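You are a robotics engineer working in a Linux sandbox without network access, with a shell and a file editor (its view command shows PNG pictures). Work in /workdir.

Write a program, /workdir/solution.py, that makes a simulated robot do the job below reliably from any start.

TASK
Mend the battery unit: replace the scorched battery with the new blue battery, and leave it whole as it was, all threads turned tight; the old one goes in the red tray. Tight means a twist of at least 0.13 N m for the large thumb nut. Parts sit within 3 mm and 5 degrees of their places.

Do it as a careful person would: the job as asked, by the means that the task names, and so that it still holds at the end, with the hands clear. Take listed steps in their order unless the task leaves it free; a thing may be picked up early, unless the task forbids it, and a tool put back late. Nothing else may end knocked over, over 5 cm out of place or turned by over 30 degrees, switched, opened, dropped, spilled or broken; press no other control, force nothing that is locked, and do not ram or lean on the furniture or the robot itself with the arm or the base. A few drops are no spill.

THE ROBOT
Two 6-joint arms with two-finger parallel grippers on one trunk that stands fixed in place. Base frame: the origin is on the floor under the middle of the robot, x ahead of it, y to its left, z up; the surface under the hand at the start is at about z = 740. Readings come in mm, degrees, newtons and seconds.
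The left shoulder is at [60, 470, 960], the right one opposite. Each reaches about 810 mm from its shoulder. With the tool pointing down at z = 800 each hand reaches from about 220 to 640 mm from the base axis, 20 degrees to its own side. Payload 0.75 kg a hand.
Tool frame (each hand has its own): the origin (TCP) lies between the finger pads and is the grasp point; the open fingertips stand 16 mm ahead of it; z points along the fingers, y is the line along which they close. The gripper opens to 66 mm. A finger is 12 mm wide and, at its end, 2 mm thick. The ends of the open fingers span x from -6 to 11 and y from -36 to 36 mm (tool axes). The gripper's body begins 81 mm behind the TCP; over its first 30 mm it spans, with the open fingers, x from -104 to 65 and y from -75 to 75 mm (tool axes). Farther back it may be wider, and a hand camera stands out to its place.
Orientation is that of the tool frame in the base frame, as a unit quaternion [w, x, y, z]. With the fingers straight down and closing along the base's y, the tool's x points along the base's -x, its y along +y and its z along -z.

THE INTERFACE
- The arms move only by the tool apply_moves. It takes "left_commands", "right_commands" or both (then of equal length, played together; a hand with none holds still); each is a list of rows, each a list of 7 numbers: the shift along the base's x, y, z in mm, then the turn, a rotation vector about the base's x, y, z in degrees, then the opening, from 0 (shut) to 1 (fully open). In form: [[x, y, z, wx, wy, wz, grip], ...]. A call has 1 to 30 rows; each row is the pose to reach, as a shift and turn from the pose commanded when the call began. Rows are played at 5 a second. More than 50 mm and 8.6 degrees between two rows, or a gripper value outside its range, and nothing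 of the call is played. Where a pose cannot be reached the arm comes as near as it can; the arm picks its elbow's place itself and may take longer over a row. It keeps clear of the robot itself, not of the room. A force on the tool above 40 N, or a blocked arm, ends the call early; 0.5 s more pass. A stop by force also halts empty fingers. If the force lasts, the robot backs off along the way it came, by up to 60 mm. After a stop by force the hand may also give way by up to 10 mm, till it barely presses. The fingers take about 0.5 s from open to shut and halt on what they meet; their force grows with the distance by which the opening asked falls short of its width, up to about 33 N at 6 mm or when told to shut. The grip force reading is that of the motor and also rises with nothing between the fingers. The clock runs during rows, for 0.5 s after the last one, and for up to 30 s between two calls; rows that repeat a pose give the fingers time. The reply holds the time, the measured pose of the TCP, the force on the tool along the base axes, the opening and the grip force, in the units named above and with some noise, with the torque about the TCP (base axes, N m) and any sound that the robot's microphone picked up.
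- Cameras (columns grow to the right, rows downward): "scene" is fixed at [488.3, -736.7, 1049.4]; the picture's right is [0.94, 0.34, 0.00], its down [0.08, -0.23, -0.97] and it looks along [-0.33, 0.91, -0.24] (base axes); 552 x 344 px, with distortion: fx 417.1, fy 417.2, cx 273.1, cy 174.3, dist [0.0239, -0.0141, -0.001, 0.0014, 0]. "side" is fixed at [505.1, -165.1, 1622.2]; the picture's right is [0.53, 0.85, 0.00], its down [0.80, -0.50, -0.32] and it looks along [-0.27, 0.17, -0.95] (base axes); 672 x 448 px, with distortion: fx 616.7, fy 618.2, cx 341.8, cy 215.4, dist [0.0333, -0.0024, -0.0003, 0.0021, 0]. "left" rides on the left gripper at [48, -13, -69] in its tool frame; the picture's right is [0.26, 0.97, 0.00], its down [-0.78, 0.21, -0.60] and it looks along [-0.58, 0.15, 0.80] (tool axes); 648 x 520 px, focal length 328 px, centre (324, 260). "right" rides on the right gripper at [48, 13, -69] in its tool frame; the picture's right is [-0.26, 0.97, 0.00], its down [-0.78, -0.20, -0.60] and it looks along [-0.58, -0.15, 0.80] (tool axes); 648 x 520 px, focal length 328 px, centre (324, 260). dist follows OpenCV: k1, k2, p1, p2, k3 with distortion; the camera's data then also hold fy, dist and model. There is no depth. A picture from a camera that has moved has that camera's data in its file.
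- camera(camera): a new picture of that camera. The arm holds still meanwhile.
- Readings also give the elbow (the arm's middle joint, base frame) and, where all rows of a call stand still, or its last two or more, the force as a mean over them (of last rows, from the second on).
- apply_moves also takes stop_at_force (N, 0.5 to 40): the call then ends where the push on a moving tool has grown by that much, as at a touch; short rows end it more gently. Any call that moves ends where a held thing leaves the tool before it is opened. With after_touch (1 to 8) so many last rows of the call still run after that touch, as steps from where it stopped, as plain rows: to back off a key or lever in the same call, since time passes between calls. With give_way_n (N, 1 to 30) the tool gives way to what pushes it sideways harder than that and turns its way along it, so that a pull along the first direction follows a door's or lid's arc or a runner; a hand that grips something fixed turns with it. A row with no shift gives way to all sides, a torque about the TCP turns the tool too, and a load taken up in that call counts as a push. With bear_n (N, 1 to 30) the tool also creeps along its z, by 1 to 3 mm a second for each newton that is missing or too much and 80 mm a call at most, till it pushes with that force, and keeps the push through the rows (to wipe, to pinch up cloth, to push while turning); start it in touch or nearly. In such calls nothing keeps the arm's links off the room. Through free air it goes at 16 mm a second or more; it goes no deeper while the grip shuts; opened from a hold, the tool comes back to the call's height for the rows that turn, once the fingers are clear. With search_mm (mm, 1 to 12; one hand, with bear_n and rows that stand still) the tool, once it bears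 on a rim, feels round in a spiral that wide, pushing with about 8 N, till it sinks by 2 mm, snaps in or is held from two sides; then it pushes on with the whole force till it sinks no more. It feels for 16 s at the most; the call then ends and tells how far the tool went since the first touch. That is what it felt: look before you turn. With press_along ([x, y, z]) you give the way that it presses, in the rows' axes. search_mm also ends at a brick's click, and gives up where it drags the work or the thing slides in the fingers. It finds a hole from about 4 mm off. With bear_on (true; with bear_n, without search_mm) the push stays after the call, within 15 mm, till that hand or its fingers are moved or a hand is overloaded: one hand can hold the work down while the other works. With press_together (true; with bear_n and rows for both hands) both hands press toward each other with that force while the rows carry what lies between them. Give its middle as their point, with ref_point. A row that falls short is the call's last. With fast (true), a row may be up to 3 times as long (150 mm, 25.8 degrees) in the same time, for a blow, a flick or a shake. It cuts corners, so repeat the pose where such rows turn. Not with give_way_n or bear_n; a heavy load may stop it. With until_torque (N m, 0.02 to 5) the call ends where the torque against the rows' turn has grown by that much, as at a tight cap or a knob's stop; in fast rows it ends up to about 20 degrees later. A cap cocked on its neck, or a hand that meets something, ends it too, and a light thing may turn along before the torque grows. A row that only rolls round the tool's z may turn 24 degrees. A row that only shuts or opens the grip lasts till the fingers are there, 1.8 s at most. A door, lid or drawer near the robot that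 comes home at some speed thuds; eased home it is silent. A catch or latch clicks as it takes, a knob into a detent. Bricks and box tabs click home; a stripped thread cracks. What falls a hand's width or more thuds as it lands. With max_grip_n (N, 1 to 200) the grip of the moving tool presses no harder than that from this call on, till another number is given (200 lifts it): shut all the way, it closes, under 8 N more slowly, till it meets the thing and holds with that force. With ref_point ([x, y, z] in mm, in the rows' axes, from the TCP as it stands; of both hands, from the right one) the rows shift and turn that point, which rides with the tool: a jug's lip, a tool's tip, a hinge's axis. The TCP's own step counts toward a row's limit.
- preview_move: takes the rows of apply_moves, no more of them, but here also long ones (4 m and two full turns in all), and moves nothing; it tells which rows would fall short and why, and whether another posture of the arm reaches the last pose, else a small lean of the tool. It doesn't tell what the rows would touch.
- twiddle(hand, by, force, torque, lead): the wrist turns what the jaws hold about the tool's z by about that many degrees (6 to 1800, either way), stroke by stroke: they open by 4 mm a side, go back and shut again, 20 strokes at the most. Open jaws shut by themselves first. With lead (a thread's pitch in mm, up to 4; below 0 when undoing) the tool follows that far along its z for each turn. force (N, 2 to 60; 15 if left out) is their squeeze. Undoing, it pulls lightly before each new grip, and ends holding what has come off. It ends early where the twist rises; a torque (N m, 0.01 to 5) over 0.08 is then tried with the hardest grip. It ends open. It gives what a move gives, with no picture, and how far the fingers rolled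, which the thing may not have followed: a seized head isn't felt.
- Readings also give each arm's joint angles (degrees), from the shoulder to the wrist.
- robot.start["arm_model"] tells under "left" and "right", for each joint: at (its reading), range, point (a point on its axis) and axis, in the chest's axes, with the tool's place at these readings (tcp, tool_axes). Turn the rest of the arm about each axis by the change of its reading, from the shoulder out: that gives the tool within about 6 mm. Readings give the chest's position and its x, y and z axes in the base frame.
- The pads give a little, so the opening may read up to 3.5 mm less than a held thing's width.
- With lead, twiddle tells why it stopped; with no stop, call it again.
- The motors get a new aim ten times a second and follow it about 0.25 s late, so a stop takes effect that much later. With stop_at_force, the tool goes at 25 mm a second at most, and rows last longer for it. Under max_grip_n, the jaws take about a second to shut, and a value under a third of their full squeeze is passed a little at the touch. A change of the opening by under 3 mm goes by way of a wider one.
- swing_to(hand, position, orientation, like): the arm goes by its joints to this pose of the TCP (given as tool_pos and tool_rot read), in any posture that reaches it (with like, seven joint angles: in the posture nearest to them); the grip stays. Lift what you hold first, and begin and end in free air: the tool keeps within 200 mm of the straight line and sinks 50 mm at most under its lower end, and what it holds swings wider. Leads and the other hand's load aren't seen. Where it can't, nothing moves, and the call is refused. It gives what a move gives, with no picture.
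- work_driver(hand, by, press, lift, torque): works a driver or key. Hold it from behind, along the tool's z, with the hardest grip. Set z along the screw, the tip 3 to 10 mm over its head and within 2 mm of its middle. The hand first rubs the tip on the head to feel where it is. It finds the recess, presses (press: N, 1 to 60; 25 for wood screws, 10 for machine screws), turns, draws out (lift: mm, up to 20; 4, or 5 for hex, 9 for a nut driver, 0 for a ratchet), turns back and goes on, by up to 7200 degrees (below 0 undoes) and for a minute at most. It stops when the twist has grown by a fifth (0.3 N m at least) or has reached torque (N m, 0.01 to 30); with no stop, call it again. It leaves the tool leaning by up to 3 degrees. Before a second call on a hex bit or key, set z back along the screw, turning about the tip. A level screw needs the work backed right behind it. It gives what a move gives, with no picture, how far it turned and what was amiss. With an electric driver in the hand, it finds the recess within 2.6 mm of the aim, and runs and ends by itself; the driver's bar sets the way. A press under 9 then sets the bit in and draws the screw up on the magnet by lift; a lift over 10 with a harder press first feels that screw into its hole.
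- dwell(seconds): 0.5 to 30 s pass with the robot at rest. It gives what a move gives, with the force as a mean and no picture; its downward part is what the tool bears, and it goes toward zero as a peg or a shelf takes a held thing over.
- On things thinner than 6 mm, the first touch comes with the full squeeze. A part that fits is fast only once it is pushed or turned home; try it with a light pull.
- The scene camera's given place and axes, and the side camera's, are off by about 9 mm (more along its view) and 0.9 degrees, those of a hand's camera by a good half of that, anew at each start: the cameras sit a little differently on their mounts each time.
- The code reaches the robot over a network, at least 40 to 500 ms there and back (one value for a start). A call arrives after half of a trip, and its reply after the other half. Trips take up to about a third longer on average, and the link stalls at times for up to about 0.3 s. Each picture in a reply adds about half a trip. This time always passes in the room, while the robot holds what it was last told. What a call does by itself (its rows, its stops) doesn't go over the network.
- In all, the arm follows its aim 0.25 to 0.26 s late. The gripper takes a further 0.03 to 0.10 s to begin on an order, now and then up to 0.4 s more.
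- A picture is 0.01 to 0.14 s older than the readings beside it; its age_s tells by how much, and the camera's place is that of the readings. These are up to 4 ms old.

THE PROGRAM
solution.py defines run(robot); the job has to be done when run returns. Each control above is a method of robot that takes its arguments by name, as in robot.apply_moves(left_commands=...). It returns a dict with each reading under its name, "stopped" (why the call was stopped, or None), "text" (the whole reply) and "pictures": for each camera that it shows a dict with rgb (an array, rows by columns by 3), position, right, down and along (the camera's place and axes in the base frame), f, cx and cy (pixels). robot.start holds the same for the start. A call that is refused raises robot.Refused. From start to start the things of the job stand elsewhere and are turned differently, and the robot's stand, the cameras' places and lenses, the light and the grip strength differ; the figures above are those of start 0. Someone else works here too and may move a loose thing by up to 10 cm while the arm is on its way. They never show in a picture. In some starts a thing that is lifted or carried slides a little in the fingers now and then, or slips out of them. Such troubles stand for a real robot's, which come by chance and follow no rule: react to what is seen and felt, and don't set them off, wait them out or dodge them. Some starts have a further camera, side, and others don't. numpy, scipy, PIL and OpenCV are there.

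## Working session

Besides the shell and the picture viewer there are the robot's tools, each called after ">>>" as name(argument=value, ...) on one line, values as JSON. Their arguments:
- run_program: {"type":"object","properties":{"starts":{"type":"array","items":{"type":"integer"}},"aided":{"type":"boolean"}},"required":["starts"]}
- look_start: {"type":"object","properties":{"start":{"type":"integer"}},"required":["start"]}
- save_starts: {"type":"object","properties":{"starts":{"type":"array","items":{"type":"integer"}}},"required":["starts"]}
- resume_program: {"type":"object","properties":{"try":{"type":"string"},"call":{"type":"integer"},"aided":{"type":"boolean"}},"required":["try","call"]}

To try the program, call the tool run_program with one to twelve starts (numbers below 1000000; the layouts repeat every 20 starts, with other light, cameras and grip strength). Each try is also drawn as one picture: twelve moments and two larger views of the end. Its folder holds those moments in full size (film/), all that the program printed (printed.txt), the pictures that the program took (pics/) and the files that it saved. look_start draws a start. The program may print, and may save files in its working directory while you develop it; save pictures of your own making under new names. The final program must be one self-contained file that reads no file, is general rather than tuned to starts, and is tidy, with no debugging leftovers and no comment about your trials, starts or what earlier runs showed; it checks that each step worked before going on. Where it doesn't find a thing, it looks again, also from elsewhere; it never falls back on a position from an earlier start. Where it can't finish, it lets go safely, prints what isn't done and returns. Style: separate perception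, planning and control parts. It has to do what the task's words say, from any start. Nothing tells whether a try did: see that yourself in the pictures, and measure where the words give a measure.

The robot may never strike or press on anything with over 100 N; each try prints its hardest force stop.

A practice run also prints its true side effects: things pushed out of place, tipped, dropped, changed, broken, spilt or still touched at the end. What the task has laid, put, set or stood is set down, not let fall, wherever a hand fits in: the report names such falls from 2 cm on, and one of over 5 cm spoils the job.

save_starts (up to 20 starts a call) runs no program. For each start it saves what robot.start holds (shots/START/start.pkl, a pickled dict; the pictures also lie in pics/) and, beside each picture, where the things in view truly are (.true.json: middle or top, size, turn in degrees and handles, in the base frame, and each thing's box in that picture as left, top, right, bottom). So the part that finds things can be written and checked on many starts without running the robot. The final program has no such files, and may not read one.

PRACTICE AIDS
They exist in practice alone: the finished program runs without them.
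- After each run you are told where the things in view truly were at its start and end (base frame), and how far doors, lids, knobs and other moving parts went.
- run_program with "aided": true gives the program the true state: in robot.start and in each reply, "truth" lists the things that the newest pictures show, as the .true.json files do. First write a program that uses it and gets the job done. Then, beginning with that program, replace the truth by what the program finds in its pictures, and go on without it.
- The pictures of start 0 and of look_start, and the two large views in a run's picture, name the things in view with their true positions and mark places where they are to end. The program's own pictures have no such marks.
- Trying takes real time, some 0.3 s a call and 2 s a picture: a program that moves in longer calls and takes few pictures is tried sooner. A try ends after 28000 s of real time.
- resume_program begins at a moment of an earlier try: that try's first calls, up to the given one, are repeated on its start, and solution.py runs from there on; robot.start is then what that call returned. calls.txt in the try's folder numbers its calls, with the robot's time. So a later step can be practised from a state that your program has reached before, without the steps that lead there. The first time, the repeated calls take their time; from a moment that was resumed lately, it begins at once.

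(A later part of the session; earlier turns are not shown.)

```bash
cd /workdir; cat src/d_fit.py src/e_models.py src/f_scene.py
```

```text
class Solid:
    """A convex body, given by its faces; it hides what lies behind it."""

    def __init__(self, normals, distances):
        self.normals, self.distances = unit(normals), np.array(distances, float)

    @staticmethod
    def box(half):
        return Solid(np.r_[np.eye(3), -np.eye(3)], np.r_[half, half])

    @staticmethod
    def disc(radius, half_height):
        rim = ring_outline(np.zeros(3), 1.0, "dark", count=12).out
        return Solid(np.r_[rim, [(0, 0, 1), (0, 0, -1)]], [radius] * 12 + [half_height] * 2)

    @staticmethod
    def hull(points):
        faces = ConvexHull(points).equations
        return Solid(faces[:, :3], -faces[:, 3])

    def placed(self, p):
        normals = self.normals @ p[:3, :3].T
        return Solid(normals, self.distances + normals @ p[:3, 3])

    def hides(self, eye, points, margin=0.8):
        room = self.distances + margin - self.normals @ eye
        rate = (points - eye) @ self.normals.T
        crossing = room / np.where(np.abs(rate) < 1e-9, 1e-9, rate)
        enters = np.where(rate < 0, crossing, 0.0).max(1)
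        leaves = np.where(rate >= 0, crossing, 1.0).min(1)
        return np.maximum(enters, 0.0) < np.minimum(leaves, 1.0)


def in_sight(outline, eye, solids):
    seen = np.ones(len(outline), bool)
    for solid in solids:
        seen &= ~solid.hides(eye, outline.points)
    return outline[seen]


class Fit:
    """Result of align(): the shift that makes the model fit, with its quality."""

    def __init__(self, shift, support, points, spread):
        self.shift = shift
        self.support = support    # share of the visible outline that lies on edges
        self.points = points      # number of outline points on edges
        self.spread = spread      # covariance along the pivot's axes


def align(view, camera, outline_from, pivot, leeway, reaches=(10, 6, 4, 3, 2)):
    """Move a model until its outline lies on the picture's edges.

    outline_from(shift) gives the visible outline of the model when moved by shift.  The model
    moves and turns about the pivot, by about the leeway (six standard deviations)."""
    prior = np.diag(1.0 / np.square(leeway))
    step, to_camera = np.zeros(6), inverse(camera)
    support, points, information = 0.0, 0, prior
    for reach in reaches:
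        frame = nudged(pivot, step)
        outline = outline_from(frame @ inverse(pivot)).placed(to_camera)
        outline = outline[(outline.points[:, 2] > 20) & view.contains(view.project(outline.points), 4)]
        if len(outline) < 5:
            return Fit(np.eye(4), 0.0, 0, np.linalg.inv(prior))
        pixels, normals = image_normals(view, outline)
        distance, clarity = find_edges(view, pixels, normals, outline.tone, reach)
        targets = pixels + distance[:, None] * normals
        local = carry(inverse(to_camera @ frame), outline.points)

        def misses(trial):
            seen = view.project(carry(to_camera @ nudged(pivot, trial), local))
            return ((seen - targets) * normals).sum(1)

        miss = misses(step)
        slope = np.stack([(misses(step + 0.01 * e) - miss) / 0.01 for e in np.eye(6)], 1)
        for scale in np.geomspace(reach, max(0.6, reach / 4), 5):
            weight = 0.5 * clarity * outline.trust / (1 + (miss / scale) ** 2) ** 2
            information = slope.T @ (slope * weight[:, None]) + prior
            step = step - np.linalg.solve(information, slope.T @ (weight * miss) + prior @ step)
            miss = misses(step)
        on_edge = (np.abs(miss) < 1.2) & (clarity > 0.3)
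        support, points = float(outline.trust @ on_edge / outline.trust.sum()), int(on_edge.sum())
    return Fit(nudged(pivot, step) @ inverse(pivot), support, points, np.linalg.inv(information))


# ======================================================================================
# Perception: models of the parts and of the fingers
# ======================================================================================

def finger_corner(side, gap, back, near, outer):
    """A corner of a finger's cross-section, so far back from its tip."""
    y = gap / 2 + (TIP_THICKNESS + FLARE_OUTER * back if outer else FLARE_INNER * back)
    return np.array([TIP_X[near] + FLARE_X[near] * back, side * y, TIP_Z - back])


def finger_outline(gap):
    parts = []
    for side in (-1, 1):
        corner = lambda back, near, outer: finger_corner(side, gap, back, near, outer)
        parts += [line_outline(corner(2, 1, 1), corner(32, 1, 1), (1, 0.2 * side, 0), "dark"),
                  line_outline(corner(2, 0, 0), corner(50, 0, 0), (-1, -side, 0), "dark"),
                  line_outline(corner(0, 0, 0) + (1, 0, 0), corner(0, 1, 0) - (1, 0, 0),
                               (0, -side, 0.3), "dark", spacing=1.0)]
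    return Outline.joined(parts)


def finger_solids(gap):
    solids = []
    for side in (-1, 1):
        blade = [finger_corner(side, gap, back, near, outer)
                 for back in (0, 60) for near in (0, 1) for outer in (0, 1)]
        knuckle = [(x, side * (gap / 2 + y), z) for y in (3, 24)
                   for x, z in ((15, -22), (28, -42), (33, -62), (-20, -22), (-25, -62))]
        solids += [Solid.hull(blade), Solid.hull(knuckle)]
    return solids


def case_outline(eye):
    middle = np.array([0, 0, DECK - CASE_HALF[2]])
    parts = [box_outline(eye - middle, CASE_HALF, CASE_ROUNDING, "dark", foot_trust=0.0).placed(pose(middle))]
    for side in (-1, 1):
        parts.append(rectangle_outline(np.array([0, side * POCKET_Y, DECK]), POCKET_HALF, "dark", 0.3))
    return Outline.joined(parts)


def battery_outline(eye, tone):
    parts = [box_outline(eye, BATTERY_HALF, BATTERY_ROUNDING, tone, foot_trust=0.3)]
    if eye[2] > BATTERY_HALF[2]:
        parts.append(rectangle_outline(np.array([0, 0, BATTERY_HALF[2]]), LABEL_HALF, "light"))
    return Outline.joined(parts)


def bar_outline(eye):
    parts = [box_outline(eye, BAR_HALF, 0.0, "yellow", foot_trust=0.7)]
    top = BAR_HALF[2] * np.sign(eye[2])
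    for y, radius in ((-PIN_Y, BAR_END_HOLE), (0, BAR_HOLE), (PIN_Y, BAR_END_HOLE)):
        parts.append(ring_outline(np.array([0, y, top]), radius, -np.array(TONES["yellow"]), count=10))
    return Outline.joined(parts)


def nut_outline(eye):
    top = np.array([0, 0, NUT_HALF_HEIGHT * np.sign(eye[2])])
    return Outline.joined([ring_outline(top, NUT_RIM, "metal", count=48),
                           ring_outline(top, NUT_HOLE, "metal", count=16)])


# ======================================================================================
# Perception: where the parts are
# ======================================================================================

class Part:
    """A thing of the job.  While a hand holds it, its pose follows that hand."""

    def __init__(self, name, outline, solid, half, tone=None):
        self.name, self.outline, self.solid, self.half, self.tone = name, outline, solid, np.array(half), tone
        self.rest = None
        self.holder, self.in_hand = None, None
        self.mounted = False

    @property
    def pose(self):
        return self.rest if self.holder is None else self.holder.tool @ self.in_hand

    def put(self, p, mounted=False):
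        self.rest, self.mounted, self.holder = p, mounted, None

    def attach(self, arm):
        self.in_hand, self.holder, self.mounted = inverse(arm.tool) @ self.pose, arm, False


def battery_part(name, tone):
    core = BATTERY_HALF - BATTERY_ROUNDING
    ball = unit([(x, y, z) for x in (-1, 0, 1) for y in (-1, 0, 1) for z in (-1, 0, 1) if x or y or z])
    solid = Solid(ball, np.abs(ball) @ core + BATTERY_ROUNDING)
    return Part(name, lambda eye: battery_outline(eye, tone), solid, BATTERY_HALF, tone)


class Sight:
    """A picture with the camera's pose, and the fingers that stand in it."""

    def __init__(self, view, camera, arm=None):
        self.view, self.camera, self.arm = view, camera, arm
        self.fingers = [s.placed(inverse(arm.mount)) for s in finger_solids(arm.gap)] if arm else []

    @property
    def eye(self):
        return self.camera[:3, 3]

    def pixels(self, points):
        return self.view.project(carry(inverse(self.camera), points))


class Scene:
    """The parts, and the fitting of their outlines to pictures."""

    def __init__(self):
        body = Solid.box(CASE_HALF).placed(pose((0, 0, DECK - CASE_HALF[2])))
        self.case = Part("case", case_outline, body, CASE_HALF)
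        self.good = battery_part("good battery", "blue")
        self.old = battery_part("scorched battery", "brown")
        self.new = battery_part("new battery", "blue")
        self.bar = Part("clamp bar", bar_outline, Solid.box(BAR_HALF), BAR_HALF, "yellow")
        nut_half = (NUT_RADIUS, NUT_RADIUS, NUT_HALF_HEIGHT)
        self.nut = Part("thumb nut", nut_outline, Solid.disc(NUT_RADIUS, NUT_HALF_HEIGHT), nut_half)
        self.parts = [self.case, self.good, self.old, self.new, self.bar, self.nut]

    def seat(self, part):
        """Where the part belongs.  The case's y points from the scorched battery to the good one."""
        middle = POCKET_FLOOR + BATTERY_HALF[2]
        bar = middle + BATTERY_HALF[2] + BAR_HALF[2]
        places = {self.good: (0, POCKET_Y, middle), self.old: (0, -POCKET_Y, middle),
                  self.new: (0, -POCKET_Y, middle), self.bar: (0, 0, bar),
                  self.nut: (0, 0, bar + BAR_HALF[2] + NUT_HALF_HEIGHT)}
        return self.case.pose @ pose(places[part])

    def assemble(self, case_pose):
        self.case.put(case_pose, mounted=True)
        for part in (self.good, self.old, self.bar, self.nut):
            part.put(self.seat(part), mounted=True)

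    def outline(self, sight, shown, moving, shift=np.eye(4)):
        """What the camera sees of the shown parts when the moving ones are shifted."""
        poses = {part: shift @ part.pose if part in moving else part.pose
                 for part in self.parts if part.pose is not None}
        fingers = [solid.placed(sight.camera) for solid in sight.fingers]
        solids = {part: part.solid.placed(p) for part, p in poses.items()}
        return Outline.joined(
            in_sight(part.outline(carry(inverse(poses[part]), sight.eye)).placed(poses[part]), sight.eye,
                     fingers + [solid for other, solid in solids.items() if other is not part])
            for part in shown)

    def group(self, part):
        """The part with all that is mounted on it."""
        return [other for other in self.parts if other.mounted] if part is self.case else [part]

    def fit(self, sight, part, guess, leeway, reaches):
        """The part's pose by its outline near the guess, and how well it fits."""
        group, start = self.group(part), guess @ inverse(part.pose)
        pivot = guess @ pose((0, 0, DECK)) if part is self.case else guess
        fit = align(sight.view, sight.camera, lambda shift: self.outline(sight, group, group, shift @ start),
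                    pivot, np.array(leeway, float), reaches)
        return fit.shift @ guess, fit

    def move(self, part, p):
        shift = p @ inverse(part.pose)
        for member in self.group(part):
            member.rest = shift @ member.rest

    def adopt(self, sight, part, seen):
        """Take over a part's pose as seen.  It lies level at a known height, so what the picture
        says against that is put down to the arm's readings."""
        arm = sight.arm
        level = level_pose(seen[0, 3], seen[1, 3], part.pose[2, 3], yaw_of(seen))
        tool = level @ inverse(seen) @ arm.tool
        back = pose((*(arm.tool[:2, 3] - tool[:2, 3]), 0.0))
        arm.error = motion(arm.read_pose, back @ tool)
        sight.camera = arm.tool @ arm.mount
        self.move(part, back @ level)


def calibrate_mount(view, mount, gap):
    """The camera's place on the hand, from the outline of the open fingers."""
    outline = finger_outline(gap)
    seen = outline.placed(inverse(mount))
    normals = image_normals(view, seen)[1]
    across, deep = np.arange(-10, 10.1, 1.0), np.arange(-18, 18.1, 1.5)
    shifts = np.stack(np.meshgrid(across, across, deep), -1).reshape(-1, 3)
    pixels = view.project(seen.points - shifts[:, None])
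    image = cv2.GaussianBlur(np.log(view.rgb.max(2) + 0.1), (0, 0), 1.5)
    contrast = view.sample(pixels + 3 * normals, image) - view.sample(pixels - 3 * normals, image)
    best = shifts[(np.clip(contrast, 0, 0.8) * view.contains(pixels)).mean(1).argmax()]
    mount = mount @ pose(best)
    fit = align(view, mount, outline.placed, mount, np.array([4, 4, 6, 0.35, 0.35, 0.35]), (6, 4, 3, 2))
    return inverse(fit.shift) @ mount, fit
```

```bash
cd /workdir; cat src/k_arm.py src/l_skills.py; cat tools/build.py tools/dev.py
```

```text
# ======================================================================================
# Control: the arms
# ======================================================================================

class Kinematics:
    """The six moving joints of one arm."""

    def __init__(self, start, side):
        model = start["arm_model"][side]
        chest = pose(start["chest position"], np.array(start["chest axes"], float).T)
        self.moving = [i for i, (low, high) in enumerate(model["range"]) if high > low]
        self.home = np.array(model["at"], float)[self.moving]
        self.limits = np.array(model["range"], float)[self.moving]
        self.points = carry(chest, np.array(model["point"])[self.moving])
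        self.axes = unit(np.array(model["axis"])[self.moving] @ chest[:3, :3].T)
        self.tool = chest @ pose(model["tcp"], Rotation.from_matrix(np.array(model["tool_axes"]).T).as_matrix())
        self.shoulder = self.points[1]
        self.span = length(self.points[2] - self.points[1]) + length(self.points[4] - self.points[2])
        self.hand_length = length(self.tool[:3, 3] - self.points[4])

    def forward(self, joints):
        """The tool's pose, and its motion per degree of each joint."""
        link, axes, points = np.eye(4), [], []
        for axis, point, angle in zip(self.axes, self.points, joints - self.home):
            axes.append(link[:3, :3] @ axis)
            points.append(carry(link, point))
            rotation = turn(axis * angle)
            link = link @ pose(point - rotation @ point, rotation)
        tool = link @ self.tool
        axes = np.array(axes)
        return tool, np.r_[np.radians(np.cross(axes, tool[:3, 3] - points)).T, axes.T]

    def solve(self, tool, joints):
        """Joint angles near the given ones for the tool's pose, or as near it as they get."""
        scale = np.array([1, 1, 1, 3, 3, 3.0])
        for _ in range(40):
            reached, jacobian = self.forward(joints)
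            a = jacobian * scale[:, None]
            step = np.linalg.solve(a.T @ a + 0.02 * np.eye(6), a.T @ (motion(reached, tool) * scale))
            joints = joints + step * min(1.0, 15 / max(np.abs(step).max(), 1e-9))
            joints[2] = max(joints[2], 8.0)
            if np.abs(step).max() < 0.005:
                break
        return joints

    def spare_reach(self, tool):
        """How much farther the arm could stretch when the tool has this pose."""
        return self.span - length(tool[:3, 3] - self.hand_length * tool[:3, 2] - self.shoulder)


class Rig:
    """The link to the robot; keeps the newest readings."""

    def __init__(self, robot):
        self.robot, self.readings = robot, robot.start

    def call(self, control, **arguments):
        reply = getattr(self.robot, control)(**arguments)
        if "left_tool_pos" in reply:
            self.readings = reply
        return reply


class Arm:
    """One arm.  Each joint sags and trails its aim by its friction, so the aim is led by that much."""

    TRAIL = np.array([0.11, 0.88, 0.22, 0.09, 0.09, 0.05])
    SAG = np.array([0.0, -1.5, -0.45, 0.0, 0.0, 0.0])
    SCATTER = np.array([0.08, 0.12, 0.14, 0.08, 0.1, 0.1])
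    MOUNTS = {"left": pose((47.7, -12.5, -67.9), turn((-31.2, -23.95, 72.45))),
              "right": pose((47.7, 12.5, -70.3), turn((-25.75, -33.35, 100.82)))}

    def __init__(self, rig, side):
        self.rig, self.side = rig, side
        self.kinematics = Kinematics(rig.robot.start, side)
        self.mount = self.MOUNTS[side]    # the camera in the tool frame
        self.error = np.zeros(6)          # true pose minus reading, as last seen
        self.sag = self.SAG.copy()
        self.lead = -np.sign(self.SAG) * self.TRAIL
        self.aim = self.joints + self.sag + self.lead
        self.grip = 1.0

    def reading(self, name):
        return self.rig.readings[f"{self.side}_{name}"]

    @property
    def joints(self):
        return np.array(self.reading("joint angles"), float)[self.kinematics.moving]

    @property
    def gap(self):
        return float(self.reading("finger_gap"))

    @property
    def read_pose(self):
        return pose(self.reading("tool_pos"), self.kinematics.forward(self.joints)[0][:3, :3])

    @property
    def tool(self):
        return moved(self.read_pose, self.error)

    @property
    def roll_sense(self):
        """+1 where the last joint turns the tool anticlockwise, seen from above."""
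        return np.sign(self.kinematics.forward(self.joints)[1][5, 5])

    @property
    def roll_angle(self):
        return self.roll_sense * self.joints[5]

    def _play(self, aims, **options):
        """Send joint aims as rows; returns why a call was stopped, or None."""
        slack = self.aim - self.joints - self.lead
        for first in range(0, len(aims), 30):
            origin, part = self.kinematics.forward(self.aim)[0], aims[first:first + 30]
            rows = [[*motion(origin, self.kinematics.forward(aim)[0]).tolist(), self.grip] for aim in part]
            stopped = self.rig.call("apply_moves", **{f"{self.side}_commands": rows}, **options)["stopped"]
            self.aim = part[-1]
            if stopped:
                self.aim, self.lead = self.joints + self.sag, np.zeros(6)
                return stopped
        self.lead = np.clip(self.aim - self.joints - slack, -self.TRAIL, self.TRAIL)
        return None

    def _led(self, path):
        """Aims that make the joints follow the path, and each joint's lead at its end."""
        aims, lead, before = [], self.lead, self.joints
        for joints in path:
            change = joints - before
            going = np.abs(change) > 0.06
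            lead = np.where(going, np.sign(change) * self.TRAIL, lead)
            before = np.where(going, joints, before)
            aims.append(before + self.sag + lead)
        return aims, lead

    def posture(self, target):
        """Joint angles with which the tool truly has the target pose."""
        k, start = self.kinematics, self.joints
        joints = k.solve(moved(k.forward(start)[0], motion(self.tool, target)), start)
        joints[5] = wrap(joints[5])
        return joints

    def _path(self, targets, stride):
        """Joint angles along straight lines through the targets, slowing down at the end."""
        k, start, path = self.kinematics, self.joints, []
        for target in targets:
            end = self.posture(target)
            first, last = k.forward(start)[0][:3, 3], k.forward(end)[0][:3, 3]
            count = int(max(length(last - first) / stride, np.abs(end - start)[3:].max() / 6)) + 1
            finish = (0.5, 0.15, 0.0) if target is targets[-1] else (0.0,)
            for share in np.r_[np.arange(1, count), count - np.array(finish)] / count:
                between = start + share * (end - start)
                path.append(k.solve(pose(first + share * (last - first), k.forward(between)[0][:3, :3]), between))
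            start = end
        return path

    def swing(self, position):
        """Go to a pose in free air by the robot's own means, which makes the commanded pose known."""
        self.rig.call("swing_to", hand=self.side, position=list(map(float, position)),
                      orientation=[0.0, 0.0, 1.0, 0.0], like=self.reading("joint angles"))
        self.aim = self.kinematics.solve(hand_pose(position), self.joints)
        self.lead = np.clip(self.aim - self.joints - self.sag, -self.TRAIL, self.TRAIL)

    def travel(self, *targets, stride=25.0, wait=3, touching=False):
        """Move in straight lines; returns why the move was stopped, or None."""
        start = self.joints
        aims, lead = self._led(self._path(targets, stride))
        stopped = self._play(aims + aims[-1:] * wait)
        if not stopped:
            went = np.abs(self.joints - start) > 0.4
            self.lead = np.where(went, lead, self.lead)
            if wait >= 3 and not touching:
                self.sag += 0.25 * went * np.clip(self.aim - self.joints - self.lead - self.sag, -1, 1)
        return stopped

    def _trim(self, miss, tolerance):
        """The change of those joints that are worth moving for this miss."""
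        jacobian = self.kinematics.forward(self.joints)[1] / tolerance[:, None]
        miss, best, change = miss / tolerance, np.inf, np.zeros(6)
        for bits in range(1, 64):
            choice = np.flatnonzero([bits >> j & 1 for j in range(6)])
            columns = jacobian[:, choice]
            step = np.linalg.solve(columns.T @ columns + 0.5 * np.eye(len(choice)), columns.T @ miss)
            cost = (np.sum((miss - columns @ step) ** 2) + 0.5 * step @ step
                    + np.sum((columns * self.SCATTER[choice]) ** 2))
            if cost < best:
                best, change = cost, np.zeros(6)
                change[choice] = step
        return change

    def settle(self, target, tolerance, tries=8):
        """Close in on the target in steps that fall a little short."""
        tolerance = np.array(tolerance, float)
        for _ in range(tries):
            miss = motion(self.tool, target)
            if np.abs(miss / tolerance).max() < 1:
                return True
            start, change = self.joints, self._trim(miss, tolerance)
            way = np.sign(change)
            pulling = way * np.maximum(self.lead * way, 0.8 * self.TRAIL) + 0.7 * change
            resting = np.clip(self.lead, -0.7 * self.TRAIL, 0.7 * self.TRAIL)
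            self._play([self.aim - self.lead + np.where(way != 0, pulling, resting)] * 5)
            self.lead = np.where((self.joints - start) * way > 0.15, way * self.TRAIL, self.lead)
        return np.abs(motion(self.tool, target) / tolerance).max() < 1

    def set_grip(self, opening, **options):
        self.grip = float(np.clip(opening, 0.0, 1.0))
        return self._play([self.aim], **options)

    def roll(self, angle, stride=22.0, wait=1, **options):
        """Turn the last joint alone, anticlockwise seen from above."""
        count = int(abs(angle) / stride) + 1
        step = np.eye(6)[5] * self.roll_sense * angle / count
        return self._play([self.aim + step * min(n + 1, count) for n in range(count + wait)], **options)

    def _bearing(self, shift):
        """The aim with which the tool would rest this far from where it is held now."""
        k = self.kinematics
        return k.solve(pose(shift) @ k.forward(self.joints)[0], self.joints) + self.sag

    def bear(self, depth):
        """Let the arm go slack but for a downward push; it gives about a newton per mm."""
        return self._play([self._bearing((0, 0, -depth))] * 3)

    def stir(self, radius, depth, rounds=2):
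        """Bear down while the aim circles ever wider, so that what sits on a rim slides in."""
        shares = np.arange(1, 8 * rounds + 1) / (8 * rounds)
        angles = 2 * np.pi * rounds * shares
        spiral = np.c_[np.cos(angles), np.sin(angles)] * (radius * (0.4 + 0.6 * shares))[:, None]
        return self._play([self._bearing((x, y, -depth)) for x, y in np.r_[spiral, np.zeros((3, 2))]])


# ======================================================================================
# Control: picking up, setting down and fitting in
# ======================================================================================

class Trouble(Exception):
    """A step did not work out."""


def note(*a):
    print(*a)


class Hands:
    COARSE, FINE = (24, 16, 12, 8, 6, 4, 3, 2), (12, 8, 6, 4, 3, 2)

    def __init__(self, rig, scene):
        self.rig, self.scene = rig, scene

    def held(self, arm):
        return next((part for part in self.scene.parts if part.holder is arm), None)

    def look(self, arm):
        view = View(self.rig.call("camera", camera=arm.side)["pictures"][arm.side])
        return Sight(view, arm.tool @ arm.mount, arm)

    def track(self, sight, part, wide=False):
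        scene = self.scene
        tilt = 0.3 if part is scene.nut else 3 if wide else 1.5
        seen, fit = scene.fit(sight, part, part.pose, (10, 10, 4, tilt, tilt, 5), self.COARSE if wide else self.FINE)
        note('  track', part.name, round(fit.support, 2), fit.points, offset(part.pose, seen))
        if fit.support > 0.5:
            scene.adopt(sight, part, seen)
        return fit

    def track_held(self, sight):
        part = self.held(sight.arm)
        seen, fit = self.scene.fit(sight, part, part.pose, (3, 3, 3, 3, 3, 3), self.FINE)
        part.in_hand = inverse(sight.arm.tool) @ seen
        note('  held', part.name, round(fit.support, 2), fit.points, offset(part.pose @ inverse(fit.shift @ np.eye(4)) @ np.eye(4), part.pose)[:0], offset(hand_pose((0, 0, 0)), part.in_hand)[:3], part.in_hand[:3, 3], 'tilt', part.pose[:2, 2] * 57.3)
        return fit
"""build.py [test file]: solution.py = src + recorder (+ test);  build.py final: src alone"""
import sys,glob
s=''.join(open(f).read() for f in sorted(glob.glob('/workdir/src/*.py')))
if sys.argv[1:]!=['final']:
    if sys.argv[1:]: s+='\n\n'+open('/workdir/tests/common.py').read()+'\n\n'+open(sys.argv[1]).read()
    s+='''

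_run=run
def run(robot):
    import sys; sys.path.insert(0,'/workdir/tools')
    from rec import Rec
    np.set_printoptions(precision=2,suppress=True,linewidth=200)
    r=Rec(robot)
    try: _run(r)
    finally: r.save()
'''
open('/workdir/solution.py','w').write(s)
import sys,glob,json,pickle,os
sys.path.insert(0,'/workdir/tools')
import numpy as np, cv2
np.set_printoptions(precision=2,suppress=True,linewidth=220)
from mont import mont
def load_src(g):
    for f in sorted(glob.glob('/workdir/src/*.py')): exec(compile(open(f).read(),f,'exec'),g)
def load_run(run):
    """list of (call number, camera name, picture dict, latest readings, truth)"""
    L=pickle.load(open(run+'/log.pkl','rb'))
    F=[f for f in sorted(glob.glob(run+'/pics/*.png'),key=lambda f:int(os.path.basename(f).split('_')[0])) if not os.path.basename(f).startswith('000_')]
    out=[];last=L[0][2];k=0
    for i,(n,kw,r) in enumerate(L):
        if 'left_tool_pos' in r: last=r
        if i and r.get('pictures'):
            for c,p in r['pictures'].items():
                p=dict(p); assert F[k].endswith(c+'.png'),(F[k],c); p['rgb']=cv2.imread(F[k])[...,::-1]; p['file']=F[k]; k+=1
                out.append((i,c,p,last,r.get('truth')))
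    return L,out
```

```bash
cd /workdir; cat tests/common.py tests/t7.py tests/t8.py tests/t9.py; cat tools/rec.py tools/mont.py tools/ortho.py tools/ov.py
```

```text
import pickle,os
class Dev:
    def __init__(s,robot):
        s.robot=robot; s.rig=Rig(robot); s.A={h:Arm(s.rig,h) for h in ('left','right')}; s.scene=Scene(); s.H=Hands(s.rig,s.scene); s.x={}
    def truth(s,name):
        for n,k,r in s.robot.log[::-1]:
            t=[t for t in r.get('truth') or [] if t['name']==name and 'centre' in t]
            if t: return t
    def tr(s,*names):
        print('    truth',[(t['centre'],t['yaw'],t['tilt']) for n in names for t in s.truth(n)])
    def st(s,a,tag=''):
        r=s.rig.readings
        print('   ',tag,'pos',carry(inverse(s.scene.case.pose),a.tool[:3,3]),'roll %.0f'%a.roll_angle,'lead',(a.aim-a.joints)[[1,2,5]],'F',a.reading('wrist_force'),'gap',a.gap,(r['stopped'] or '')[:90],[l for l in r['text'].split('\n') if 'sound' in l or 'heard' in l] or '')
    def save(s,tag):
        S=dict(x=s.x,start=s.robot.start,arms={h:{k:getattr(a,k) for k in ('mount','error','sag','lead','aim','grip')} for h,a in s.A.items()},
            parts=[(p.rest,p.holder and p.holder.side,p.in_hand,p.mounted) for p in s.scene.parts])
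        pickle.dump(S,open('snap_%s.pkl'%tag,'wb')); print('SNAP',tag,'call',len(s.robot.log)-1)
    @staticmethod
    def load(robot,f):
        S=pickle.load(open(f,'rb')); now=robot.start; robot.start=S['start']; s=Dev(robot); s.rig.readings=now; s.x=S['x']
        for h,d in S['arms'].items():
            for k,v in d.items(): setattr(s.A[h],k,v)
        for p,(rest,h,ih,m) in zip(s.scene.parts,S['parts']): p.rest,p.holder,p.in_hand,p.mounted=rest,s.A.get(h),ih,m
        return s
def run(robot):
    d=Dev(robot); sc=d.scene; H=d.H
    c=d.truth('battery unit case')[0]['centre']; sc.assemble(level_pose(c[0],c[1],BENCH))
    n=sc.nut.pose[:3,3]
    h=max(d.A,key=lambda h:d.A[h].kinematics.spare_reach(hand_pose(n))); a=d.A[h]; o=d.A['left' if h=='right' else 'right']; d.x['h']=h
    for b in (o,a):
        b.swing((320,280*(1 if b.side=='left' else -1),1000)); b.mount,f=calibrate_mount(H.look(b).view,b.mount,b.gap); print(f.support)
    a.travel(hand_pose(n+(-20,0,110))); H.track(H.look(a),sc.case,True)
    a.grip=44/66
    yaw=-205 if h=='left' else -25
    a.travel(hand_pose(n+(0,0,28),yaw)); turned=0
    for i in range(12):
        s=H.look(a); H.track(s,sc.case); seen,f=sc.fit(s,sc.nut,sc.nut.pose,(.3,.3,2,.3,.3,.01),(6,4,3,2))
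        rise=offset(sc.seat(sc.nut),seen); sc.nut.rest=raised(sc.seat(sc.nut),rise[2])
        print('nut',round(f.support,2),rise[2],turned/360)
        n=sc.nut.pose[:3,3]
        t=hand_pose(n+(0,0,13),yaw)
        a.travel(t,stride=5); a.settle(t,(1.2,1,2,1.2,1.2,3),4); d.st(a,'at')
        a.set_grip(0,max_grip_n=200); a.bear(2)
        turned+=168-a.roll_angle; a.roll(168-a.roll_angle); d.st(a,'rolled')
        if turned>6.3*360: break
        a.set_grip(44/66)
        a.travel(hand_pose(n+(0,0,25),yaw_of(a.tool)+180),stride=8,wait=1)
        a.roll(-(wrap(yaw_of(a.tool)+180-yaw-180)+180))
    sc.nut.attach(a); a.travel(raised(a.tool,14),stride=4); d.st(a,'lifted'); s=H.look(a); H.track(s,sc.case); H.track_held(s); d.tr('large thumb nut','battery unit case')
    d.save('nutoff')
    def put(part,p,yaw):
        T=hand_pose((0,0,0),yaw); t=pose(p-(T@part.in_hand)[:3,3],T[:3,:3])
        a.travel(pose((t[0,3],t[1,3],a.tool[2,3]),t[:3,:3])); s=H.look(a); H.track_held(s)
        a.travel(raised(t,6),stride=10); d.st(a,'low'); a.travel(raised(t,-3),stride=3,touching=True); d.st(a,'down'); 
        q=part.pose; part.put(level_pose(q[0,3],q[1,3],p[2],yaw_of(q))); a.set_grip((a.gap+14)/66); d.st(a,'open')
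        a.travel(raised(t,45),stride=8); H.track(H.look(a),part)
    C=sc.case.pose
    put(sc.nut,carry(C,(-90,105,6)),0); d.tr('large thumb nut')
    a.travel(raised(a.tool,30)); a.grip=42/66
    g=hand_pose((0,0,12.5),-90 if h=='left' else 90)@pose((-3,0,0))
    a.travel(raised(sc.bar.pose@g,40)); H.track(H.look(a),sc.case); t=sc.bar.pose@g
    a.travel(t,stride=6); a.settle(t,(1,1,1.5,1,1,1)); d.st(a,'at bar'); a.set_grip(0); d.st(a,'shut'); sc.bar.attach(a)
    a.travel(raised(a.tool,28),stride=3); d.st(a,'lifted'); s=H.look(a); H.track(s,sc.case); H.track_held(s); d.tr('yellow clamp bar','battery unit case')
    d.save('baroff')
    put(sc.bar,carry(C,(-95,0,5)),-90 if h=='left' else 90); d.tr('yellow clamp bar')
    a.travel(raised(a.tool,60)); H.track(H.look(a),sc.case)
    d.save('parked')
def run(robot):
    d=Dev.load(robot,'/workdir/runs/016_start0/snap_parked.pkl'); sc=d.scene; H=d.H; L,R=d.A['left'],d.A['right']
    def grab(a,part,g,op,ref=None,press=0):
        a.grip=op/66; t=part.pose@g
        a.travel(pose((t[0,3],t[1,3],max(a.tool[2,3],t[2,3]+45)),t[:3,:3]),raised(t,45)); H.track(H.look(a),ref or part,True); t=part.pose@g
        a.travel(raised(t,18),stride=10); H.track(H.look(a),ref or part); t=part.pose@g
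        a.travel(t,stride=5); a.settle(t,(1,1,1.5,1,1,1),3); d.st(a,'at'); print('     miss',motion(t,a.tool))
        if press: a.bear(press); d.st(a,'bear')
        a.set_grip(0,max_grip_n=200); d.st(a,'shut'); part.attach(a)
    def lift(a,h):
        a.travel(raised(a.tool,h),stride=4); d.st(a,'lifted'); s=H.look(a); H.track_held(s); return s
    def fit_in(a,part,seat,entry,over=3):
        t=lambda h: raised(seat(),h)@inverse(part.in_hand)
        a.travel(pose((*t(0)[:2,3],a.tool[2,3]),t(0)[:3,:3]),t(entry+12)); s=H.look(a); H.track(s,sc.case,True); H.track_held(s)
        a.travel(t(entry+4),stride=4); a.settle(t(entry+4),(.6,.6,2,.8,.8,.4),4); s=H.look(a); H.track(s,sc.case); H.track_held(s)
        print('     off',offset(seat(),part.pose))
        a.settle(t(entry+3),(.4,.4,2,.8,.8,.3),4); print('     off',offset(seat(),part.pose))
        a.travel(t(entry-3),stride=2,touching=True); print('     entered',offset(seat(),part.pose)); d.st(a)
        if offset(seat(),part.pose)[2]>entry-1.5:
            a.stir(2.5,5); print('     stirred',offset(seat(),part.pose)); d.st(a)
        if offset(seat(),part.pose)[2]<entry-1.5:
            a.travel(t(-over),stride=3,touching=True); print('     home',offset(seat(),part.pose)); d.st(a)
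    L.travel(hand_pose((320,280,900)))
    g=hand_pose((0,0,16),180)@pose((-19,0,0))
    R.travel(hand_pose((380,-100,950),180))
    grab(R,sc.old,g,46,sc.case,3); lift(R,35); d.tr('scorched battery','battery unit case')
    seat=lambda: sc.seat(sc.old)
    fit_in(R,sc.old,seat,9.6); sc.old.put(sc.seat(sc.old),True); R.set_grip(46/66); R.travel(raised(R.tool,50),stride=8); H.track(H.look(R),sc.case); d.tr('scorched battery','battery unit case')
    R.travel(hand_pose((320,-280,900),180)); a=L
    g=hand_pose((0,0,12.5),-90)@pose((-3,0,0)); sc.bar.put(sc.bar.pose@level_pose(0,0,0,wrap(yaw_of(sc.bar.pose),180)-yaw_of(sc.bar.pose)))
    grab(a,sc.bar,g,42); lift(a,62); d.save('bar')
    fit_in(a,sc.bar,lambda: sc.seat(sc.bar),17); sc.bar.put(sc.seat(sc.bar),True); a.set_grip(42/66); a.travel(raised(a.tool,40),stride=8); H.track(H.look(a),sc.case); d.tr('yellow clamp bar','battery unit case')
    sc.nut.put(pose(sc.nut.pose[:3,3]))
    grab(a,sc.nut,hand_pose((0,0,13),90),40); lift(a,62); d.save('nut')
    fit_in(a,sc.nut,lambda: pose(sc.seat(sc.nut)[:3,3]+(0,0,4.5)),2.5); H.look(a); d.tr('large thumb nut','battery unit case')
    a.bear(4)
    for k in range(3): a.roll(-100); d.st(a,'roll'); H.look(a); d.tr('large thumb nut','battery unit case')
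    d.save('started')
def run(robot):
    d=Dev.load(robot,'/workdir/runs/017_start0/snap_nut.pkl'); sc=d.scene; H=d.H; a=d.A['left']; part=sc.nut
    part.in_hand=pose((0,0,9.5),np.diag([-1.,1,-1]))
    def held(s):
        for lw in ((3,3,1.5,1,1,.01),):
            seen,f=sc.fit(s,part,part.pose,lw,(8,6,4,3,2)); ih=inverse(a.tool)@seen; print('   held',round(f.support,2),f.points,ih[:3,3])
        part.in_hand=pose(ih[:3,3],part.in_hand[:3,:3])
    seat=lambda: pose(sc.seat(sc.nut)[:3,3]+(0,0,4.5),turn((0,0,0)))
    t=lambda h,x=0,y=0: pose((x,y,h))@seat()@inverse(part.in_hand)
    off=lambda: part.pose[:3,3]-seat()[:3,3]
    a.travel(t(20)); s=H.look(a); H.track(s,sc.case,True); held(s)
    for x,y in ((0,3.5),(2.5,0),(0,-2),(-1.5,0),(0,0)):
        a.travel(t(7,x,y),stride=4); a.settle(t(7,x,y),(.6,.6,2,.8,.8,1),4); s=H.look(a); H.track(s,sc.case); held(s)
        a.settle(t(6,x,y),(.4,.4,2,.8,.8,1),4); print('  over',off())
        a.travel(t(-3,x,y),stride=2,touching=True); print('  down',off()); d.st(a)
        if x or y:
            a.stir(2.5,5); print('  stirred',off()); d.st(a)
    a.bear(4); d.save('onstud')
    for k in range(2): a.roll(-100); d.st(a,'roll'); print('  ',off()); H.look(a); d.tr('large thumb nut','battery unit case')
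    a.travel(raised(a.tool,8),stride=3,touching=True); d.st(a,'pull'); H.track(H.look(a),sc.case);d.tr('large thumb nut','battery unit case')
import pickle
class Rec:
    """Development wrapper: records every call and reply."""
    def __init__(s, robot):
        s._r=robot; s.start=robot.start; s.Refused=robot.Refused; s.log=[('start',{},robot.start)]
    def __getattr__(s, name):
        f=getattr(s._r,name)
        def call(**k):
            r=f(**k); s.log.append((name,k,r)); return r
        return call
    def save(s):
        import copy
        out=[]
        for n,k,r in s.log:
            r=dict(r)
            if r.get('pictures'): r['pictures']={c:{a:b for a,b in p.items() if a!='rgb'} for c,p in r['pictures'].items()}
            out.append((n,k,r))
        pickle.dump(out,open('log.pkl','wb'))
import sys, cv2, numpy as np
def mont(ims, out, cols=3, scale=1.0):
    ims=[cv2.resize(i,None,fx=scale,fy=scale,interpolation=cv2.INTER_AREA if scale<1 else cv2.INTER_CUBIC) for i in ims]
    h=max(i.shape[0] for i in ims); w=max(i.shape[1] for i in ims)
    rows=(len(ims)+cols-1)//cols
    M=np.zeros((rows*h,cols*w,3),np.uint8)
    for k,i in enumerate(ims): M[k//cols*h:k//cols*h+i.shape[0],k%cols*w:k%cols*w+i.shape[1]]=i
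    cv2.imwrite(out,M)
if __name__=='__main__':
    out,cols,scale=sys.argv[1],int(sys.argv[2]),float(sys.argv[3])
    ims=[]
    for f in sys.argv[4:]:
        i=cv2.imread(f); cv2.putText(i,f.split('/')[-1][:-4],(5,i.shape[0]-10),0,0.7,(0,255,0),2); ims.append(i)
    mont(ims,out,cols,scale)
from dev import *
load_src(globals())
ims=[]
for s,z in ((12,740),(12,860),(9,740),(9,860)):
    d=pickle.load(open(f'shots/{s}/start.pkl','rb')); v=View(d['pictures']['side'])
    xs=np.arange(600,50,-1.); ys=np.arange(400,-400,-1.)
    P=np.stack([*np.meshgrid(xs,ys,indexing='ij'),np.full((len(xs),len(ys)),z)],-1)
    im=(np.clip(v.sample(v.project(carry(inverse(v.stated_pose),P))),0,1)[...,::-1]**.6*255).astype(np.uint8).copy()
    for x in range(100,600,50): cv2.line(im,(0,600-x),(800,600-x),(0,200,0),1) if x<=350 else 0; cv2.putText(im,str(x),(0,600-x),0,.5,(0,0,255),1)
    ims.append(im)
mont(ims,'view/a.jpg',2,.8)
import pickle, json, glob, numpy as np, cv2
for s in range(20):
    d=pickle.load(open(f'shots/{s}/start.pkl','rb'))
    th={}
    for f in glob.glob(f'shots/{s}/pics/*.true.json'):
        for t in json.load(open(f))['things']:
            if 'centre' in t: th[(t['name'],tuple(t['centre']))]=t
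    print('==',s, d['left_tool_pos'], d['right_tool_pos'], list(d['pictures']), d['pictures']['scene']['position'], d['chest position'])
    for k,t in sorted(th.items()):
        if 'screw' in k[0] or "tester's" in k[0]: continue
        print('   ',k[0],t['centre'],t.get('size'),t.get('yaw'),t.get('foot_top_z'))
for cam in ['scene','side','left','right']:
    ims=[]
    for s in range(20):
        d=pickle.load(open(f'shots/{s}/start.pkl','rb'))
        im=d['pictures'][cam]['rgb'] if cam in d['pictures'] else np.zeros((10,10,3),np.uint8)
        im=cv2.resize(im[...,::-1],(480,340),interpolation=cv2.INTER_AREA); im=im.copy()
        cv2.putText(im,str(s),(5,25),0,0.9,(0,255,0),2); ims.append(im)
    cv2.imwrite(f'view/all_{cam}.jpg',np.vstack([np.hstack(ims[i*4:i*4+4]) for i in range(5)]))
```

View /workdir/start0/pics/000_side.png

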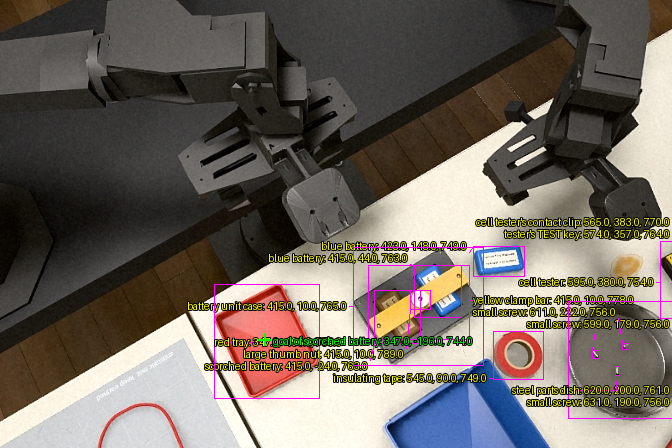

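View /workdir/start0/pics/000_scene.png

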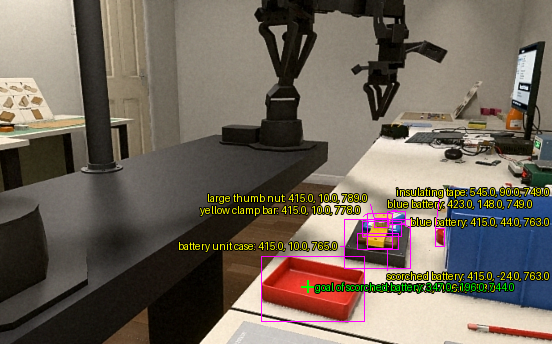

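```bash
cd /workdir; ls runs/016_start0/pics | head -30; python3 tools/mont.py view/a.jpg 3 0.6 $(ls runs/016_start0/pics/*.png | grep -v 000_ | head -3) $(ls runs/016_start0/pics/*.png | tail -6)
```

```text
000_left.json
000_left.png
000_right.json
000_right.png
000_scene.json
000_scene.png
000_side.json
000_side.png
002_right.json
002_right.png
004_left.json
004_left.png
007_left.json
007_left.png
011_left.json
011_left.png
022_left.json
022_left.png
034_left.json
034_left.png
045_left.json
045_left.png
057_left.json
057_left.png
068_left.json
068_left.png
078_left.json
078_left.png
089_left.json
089_left.png
```

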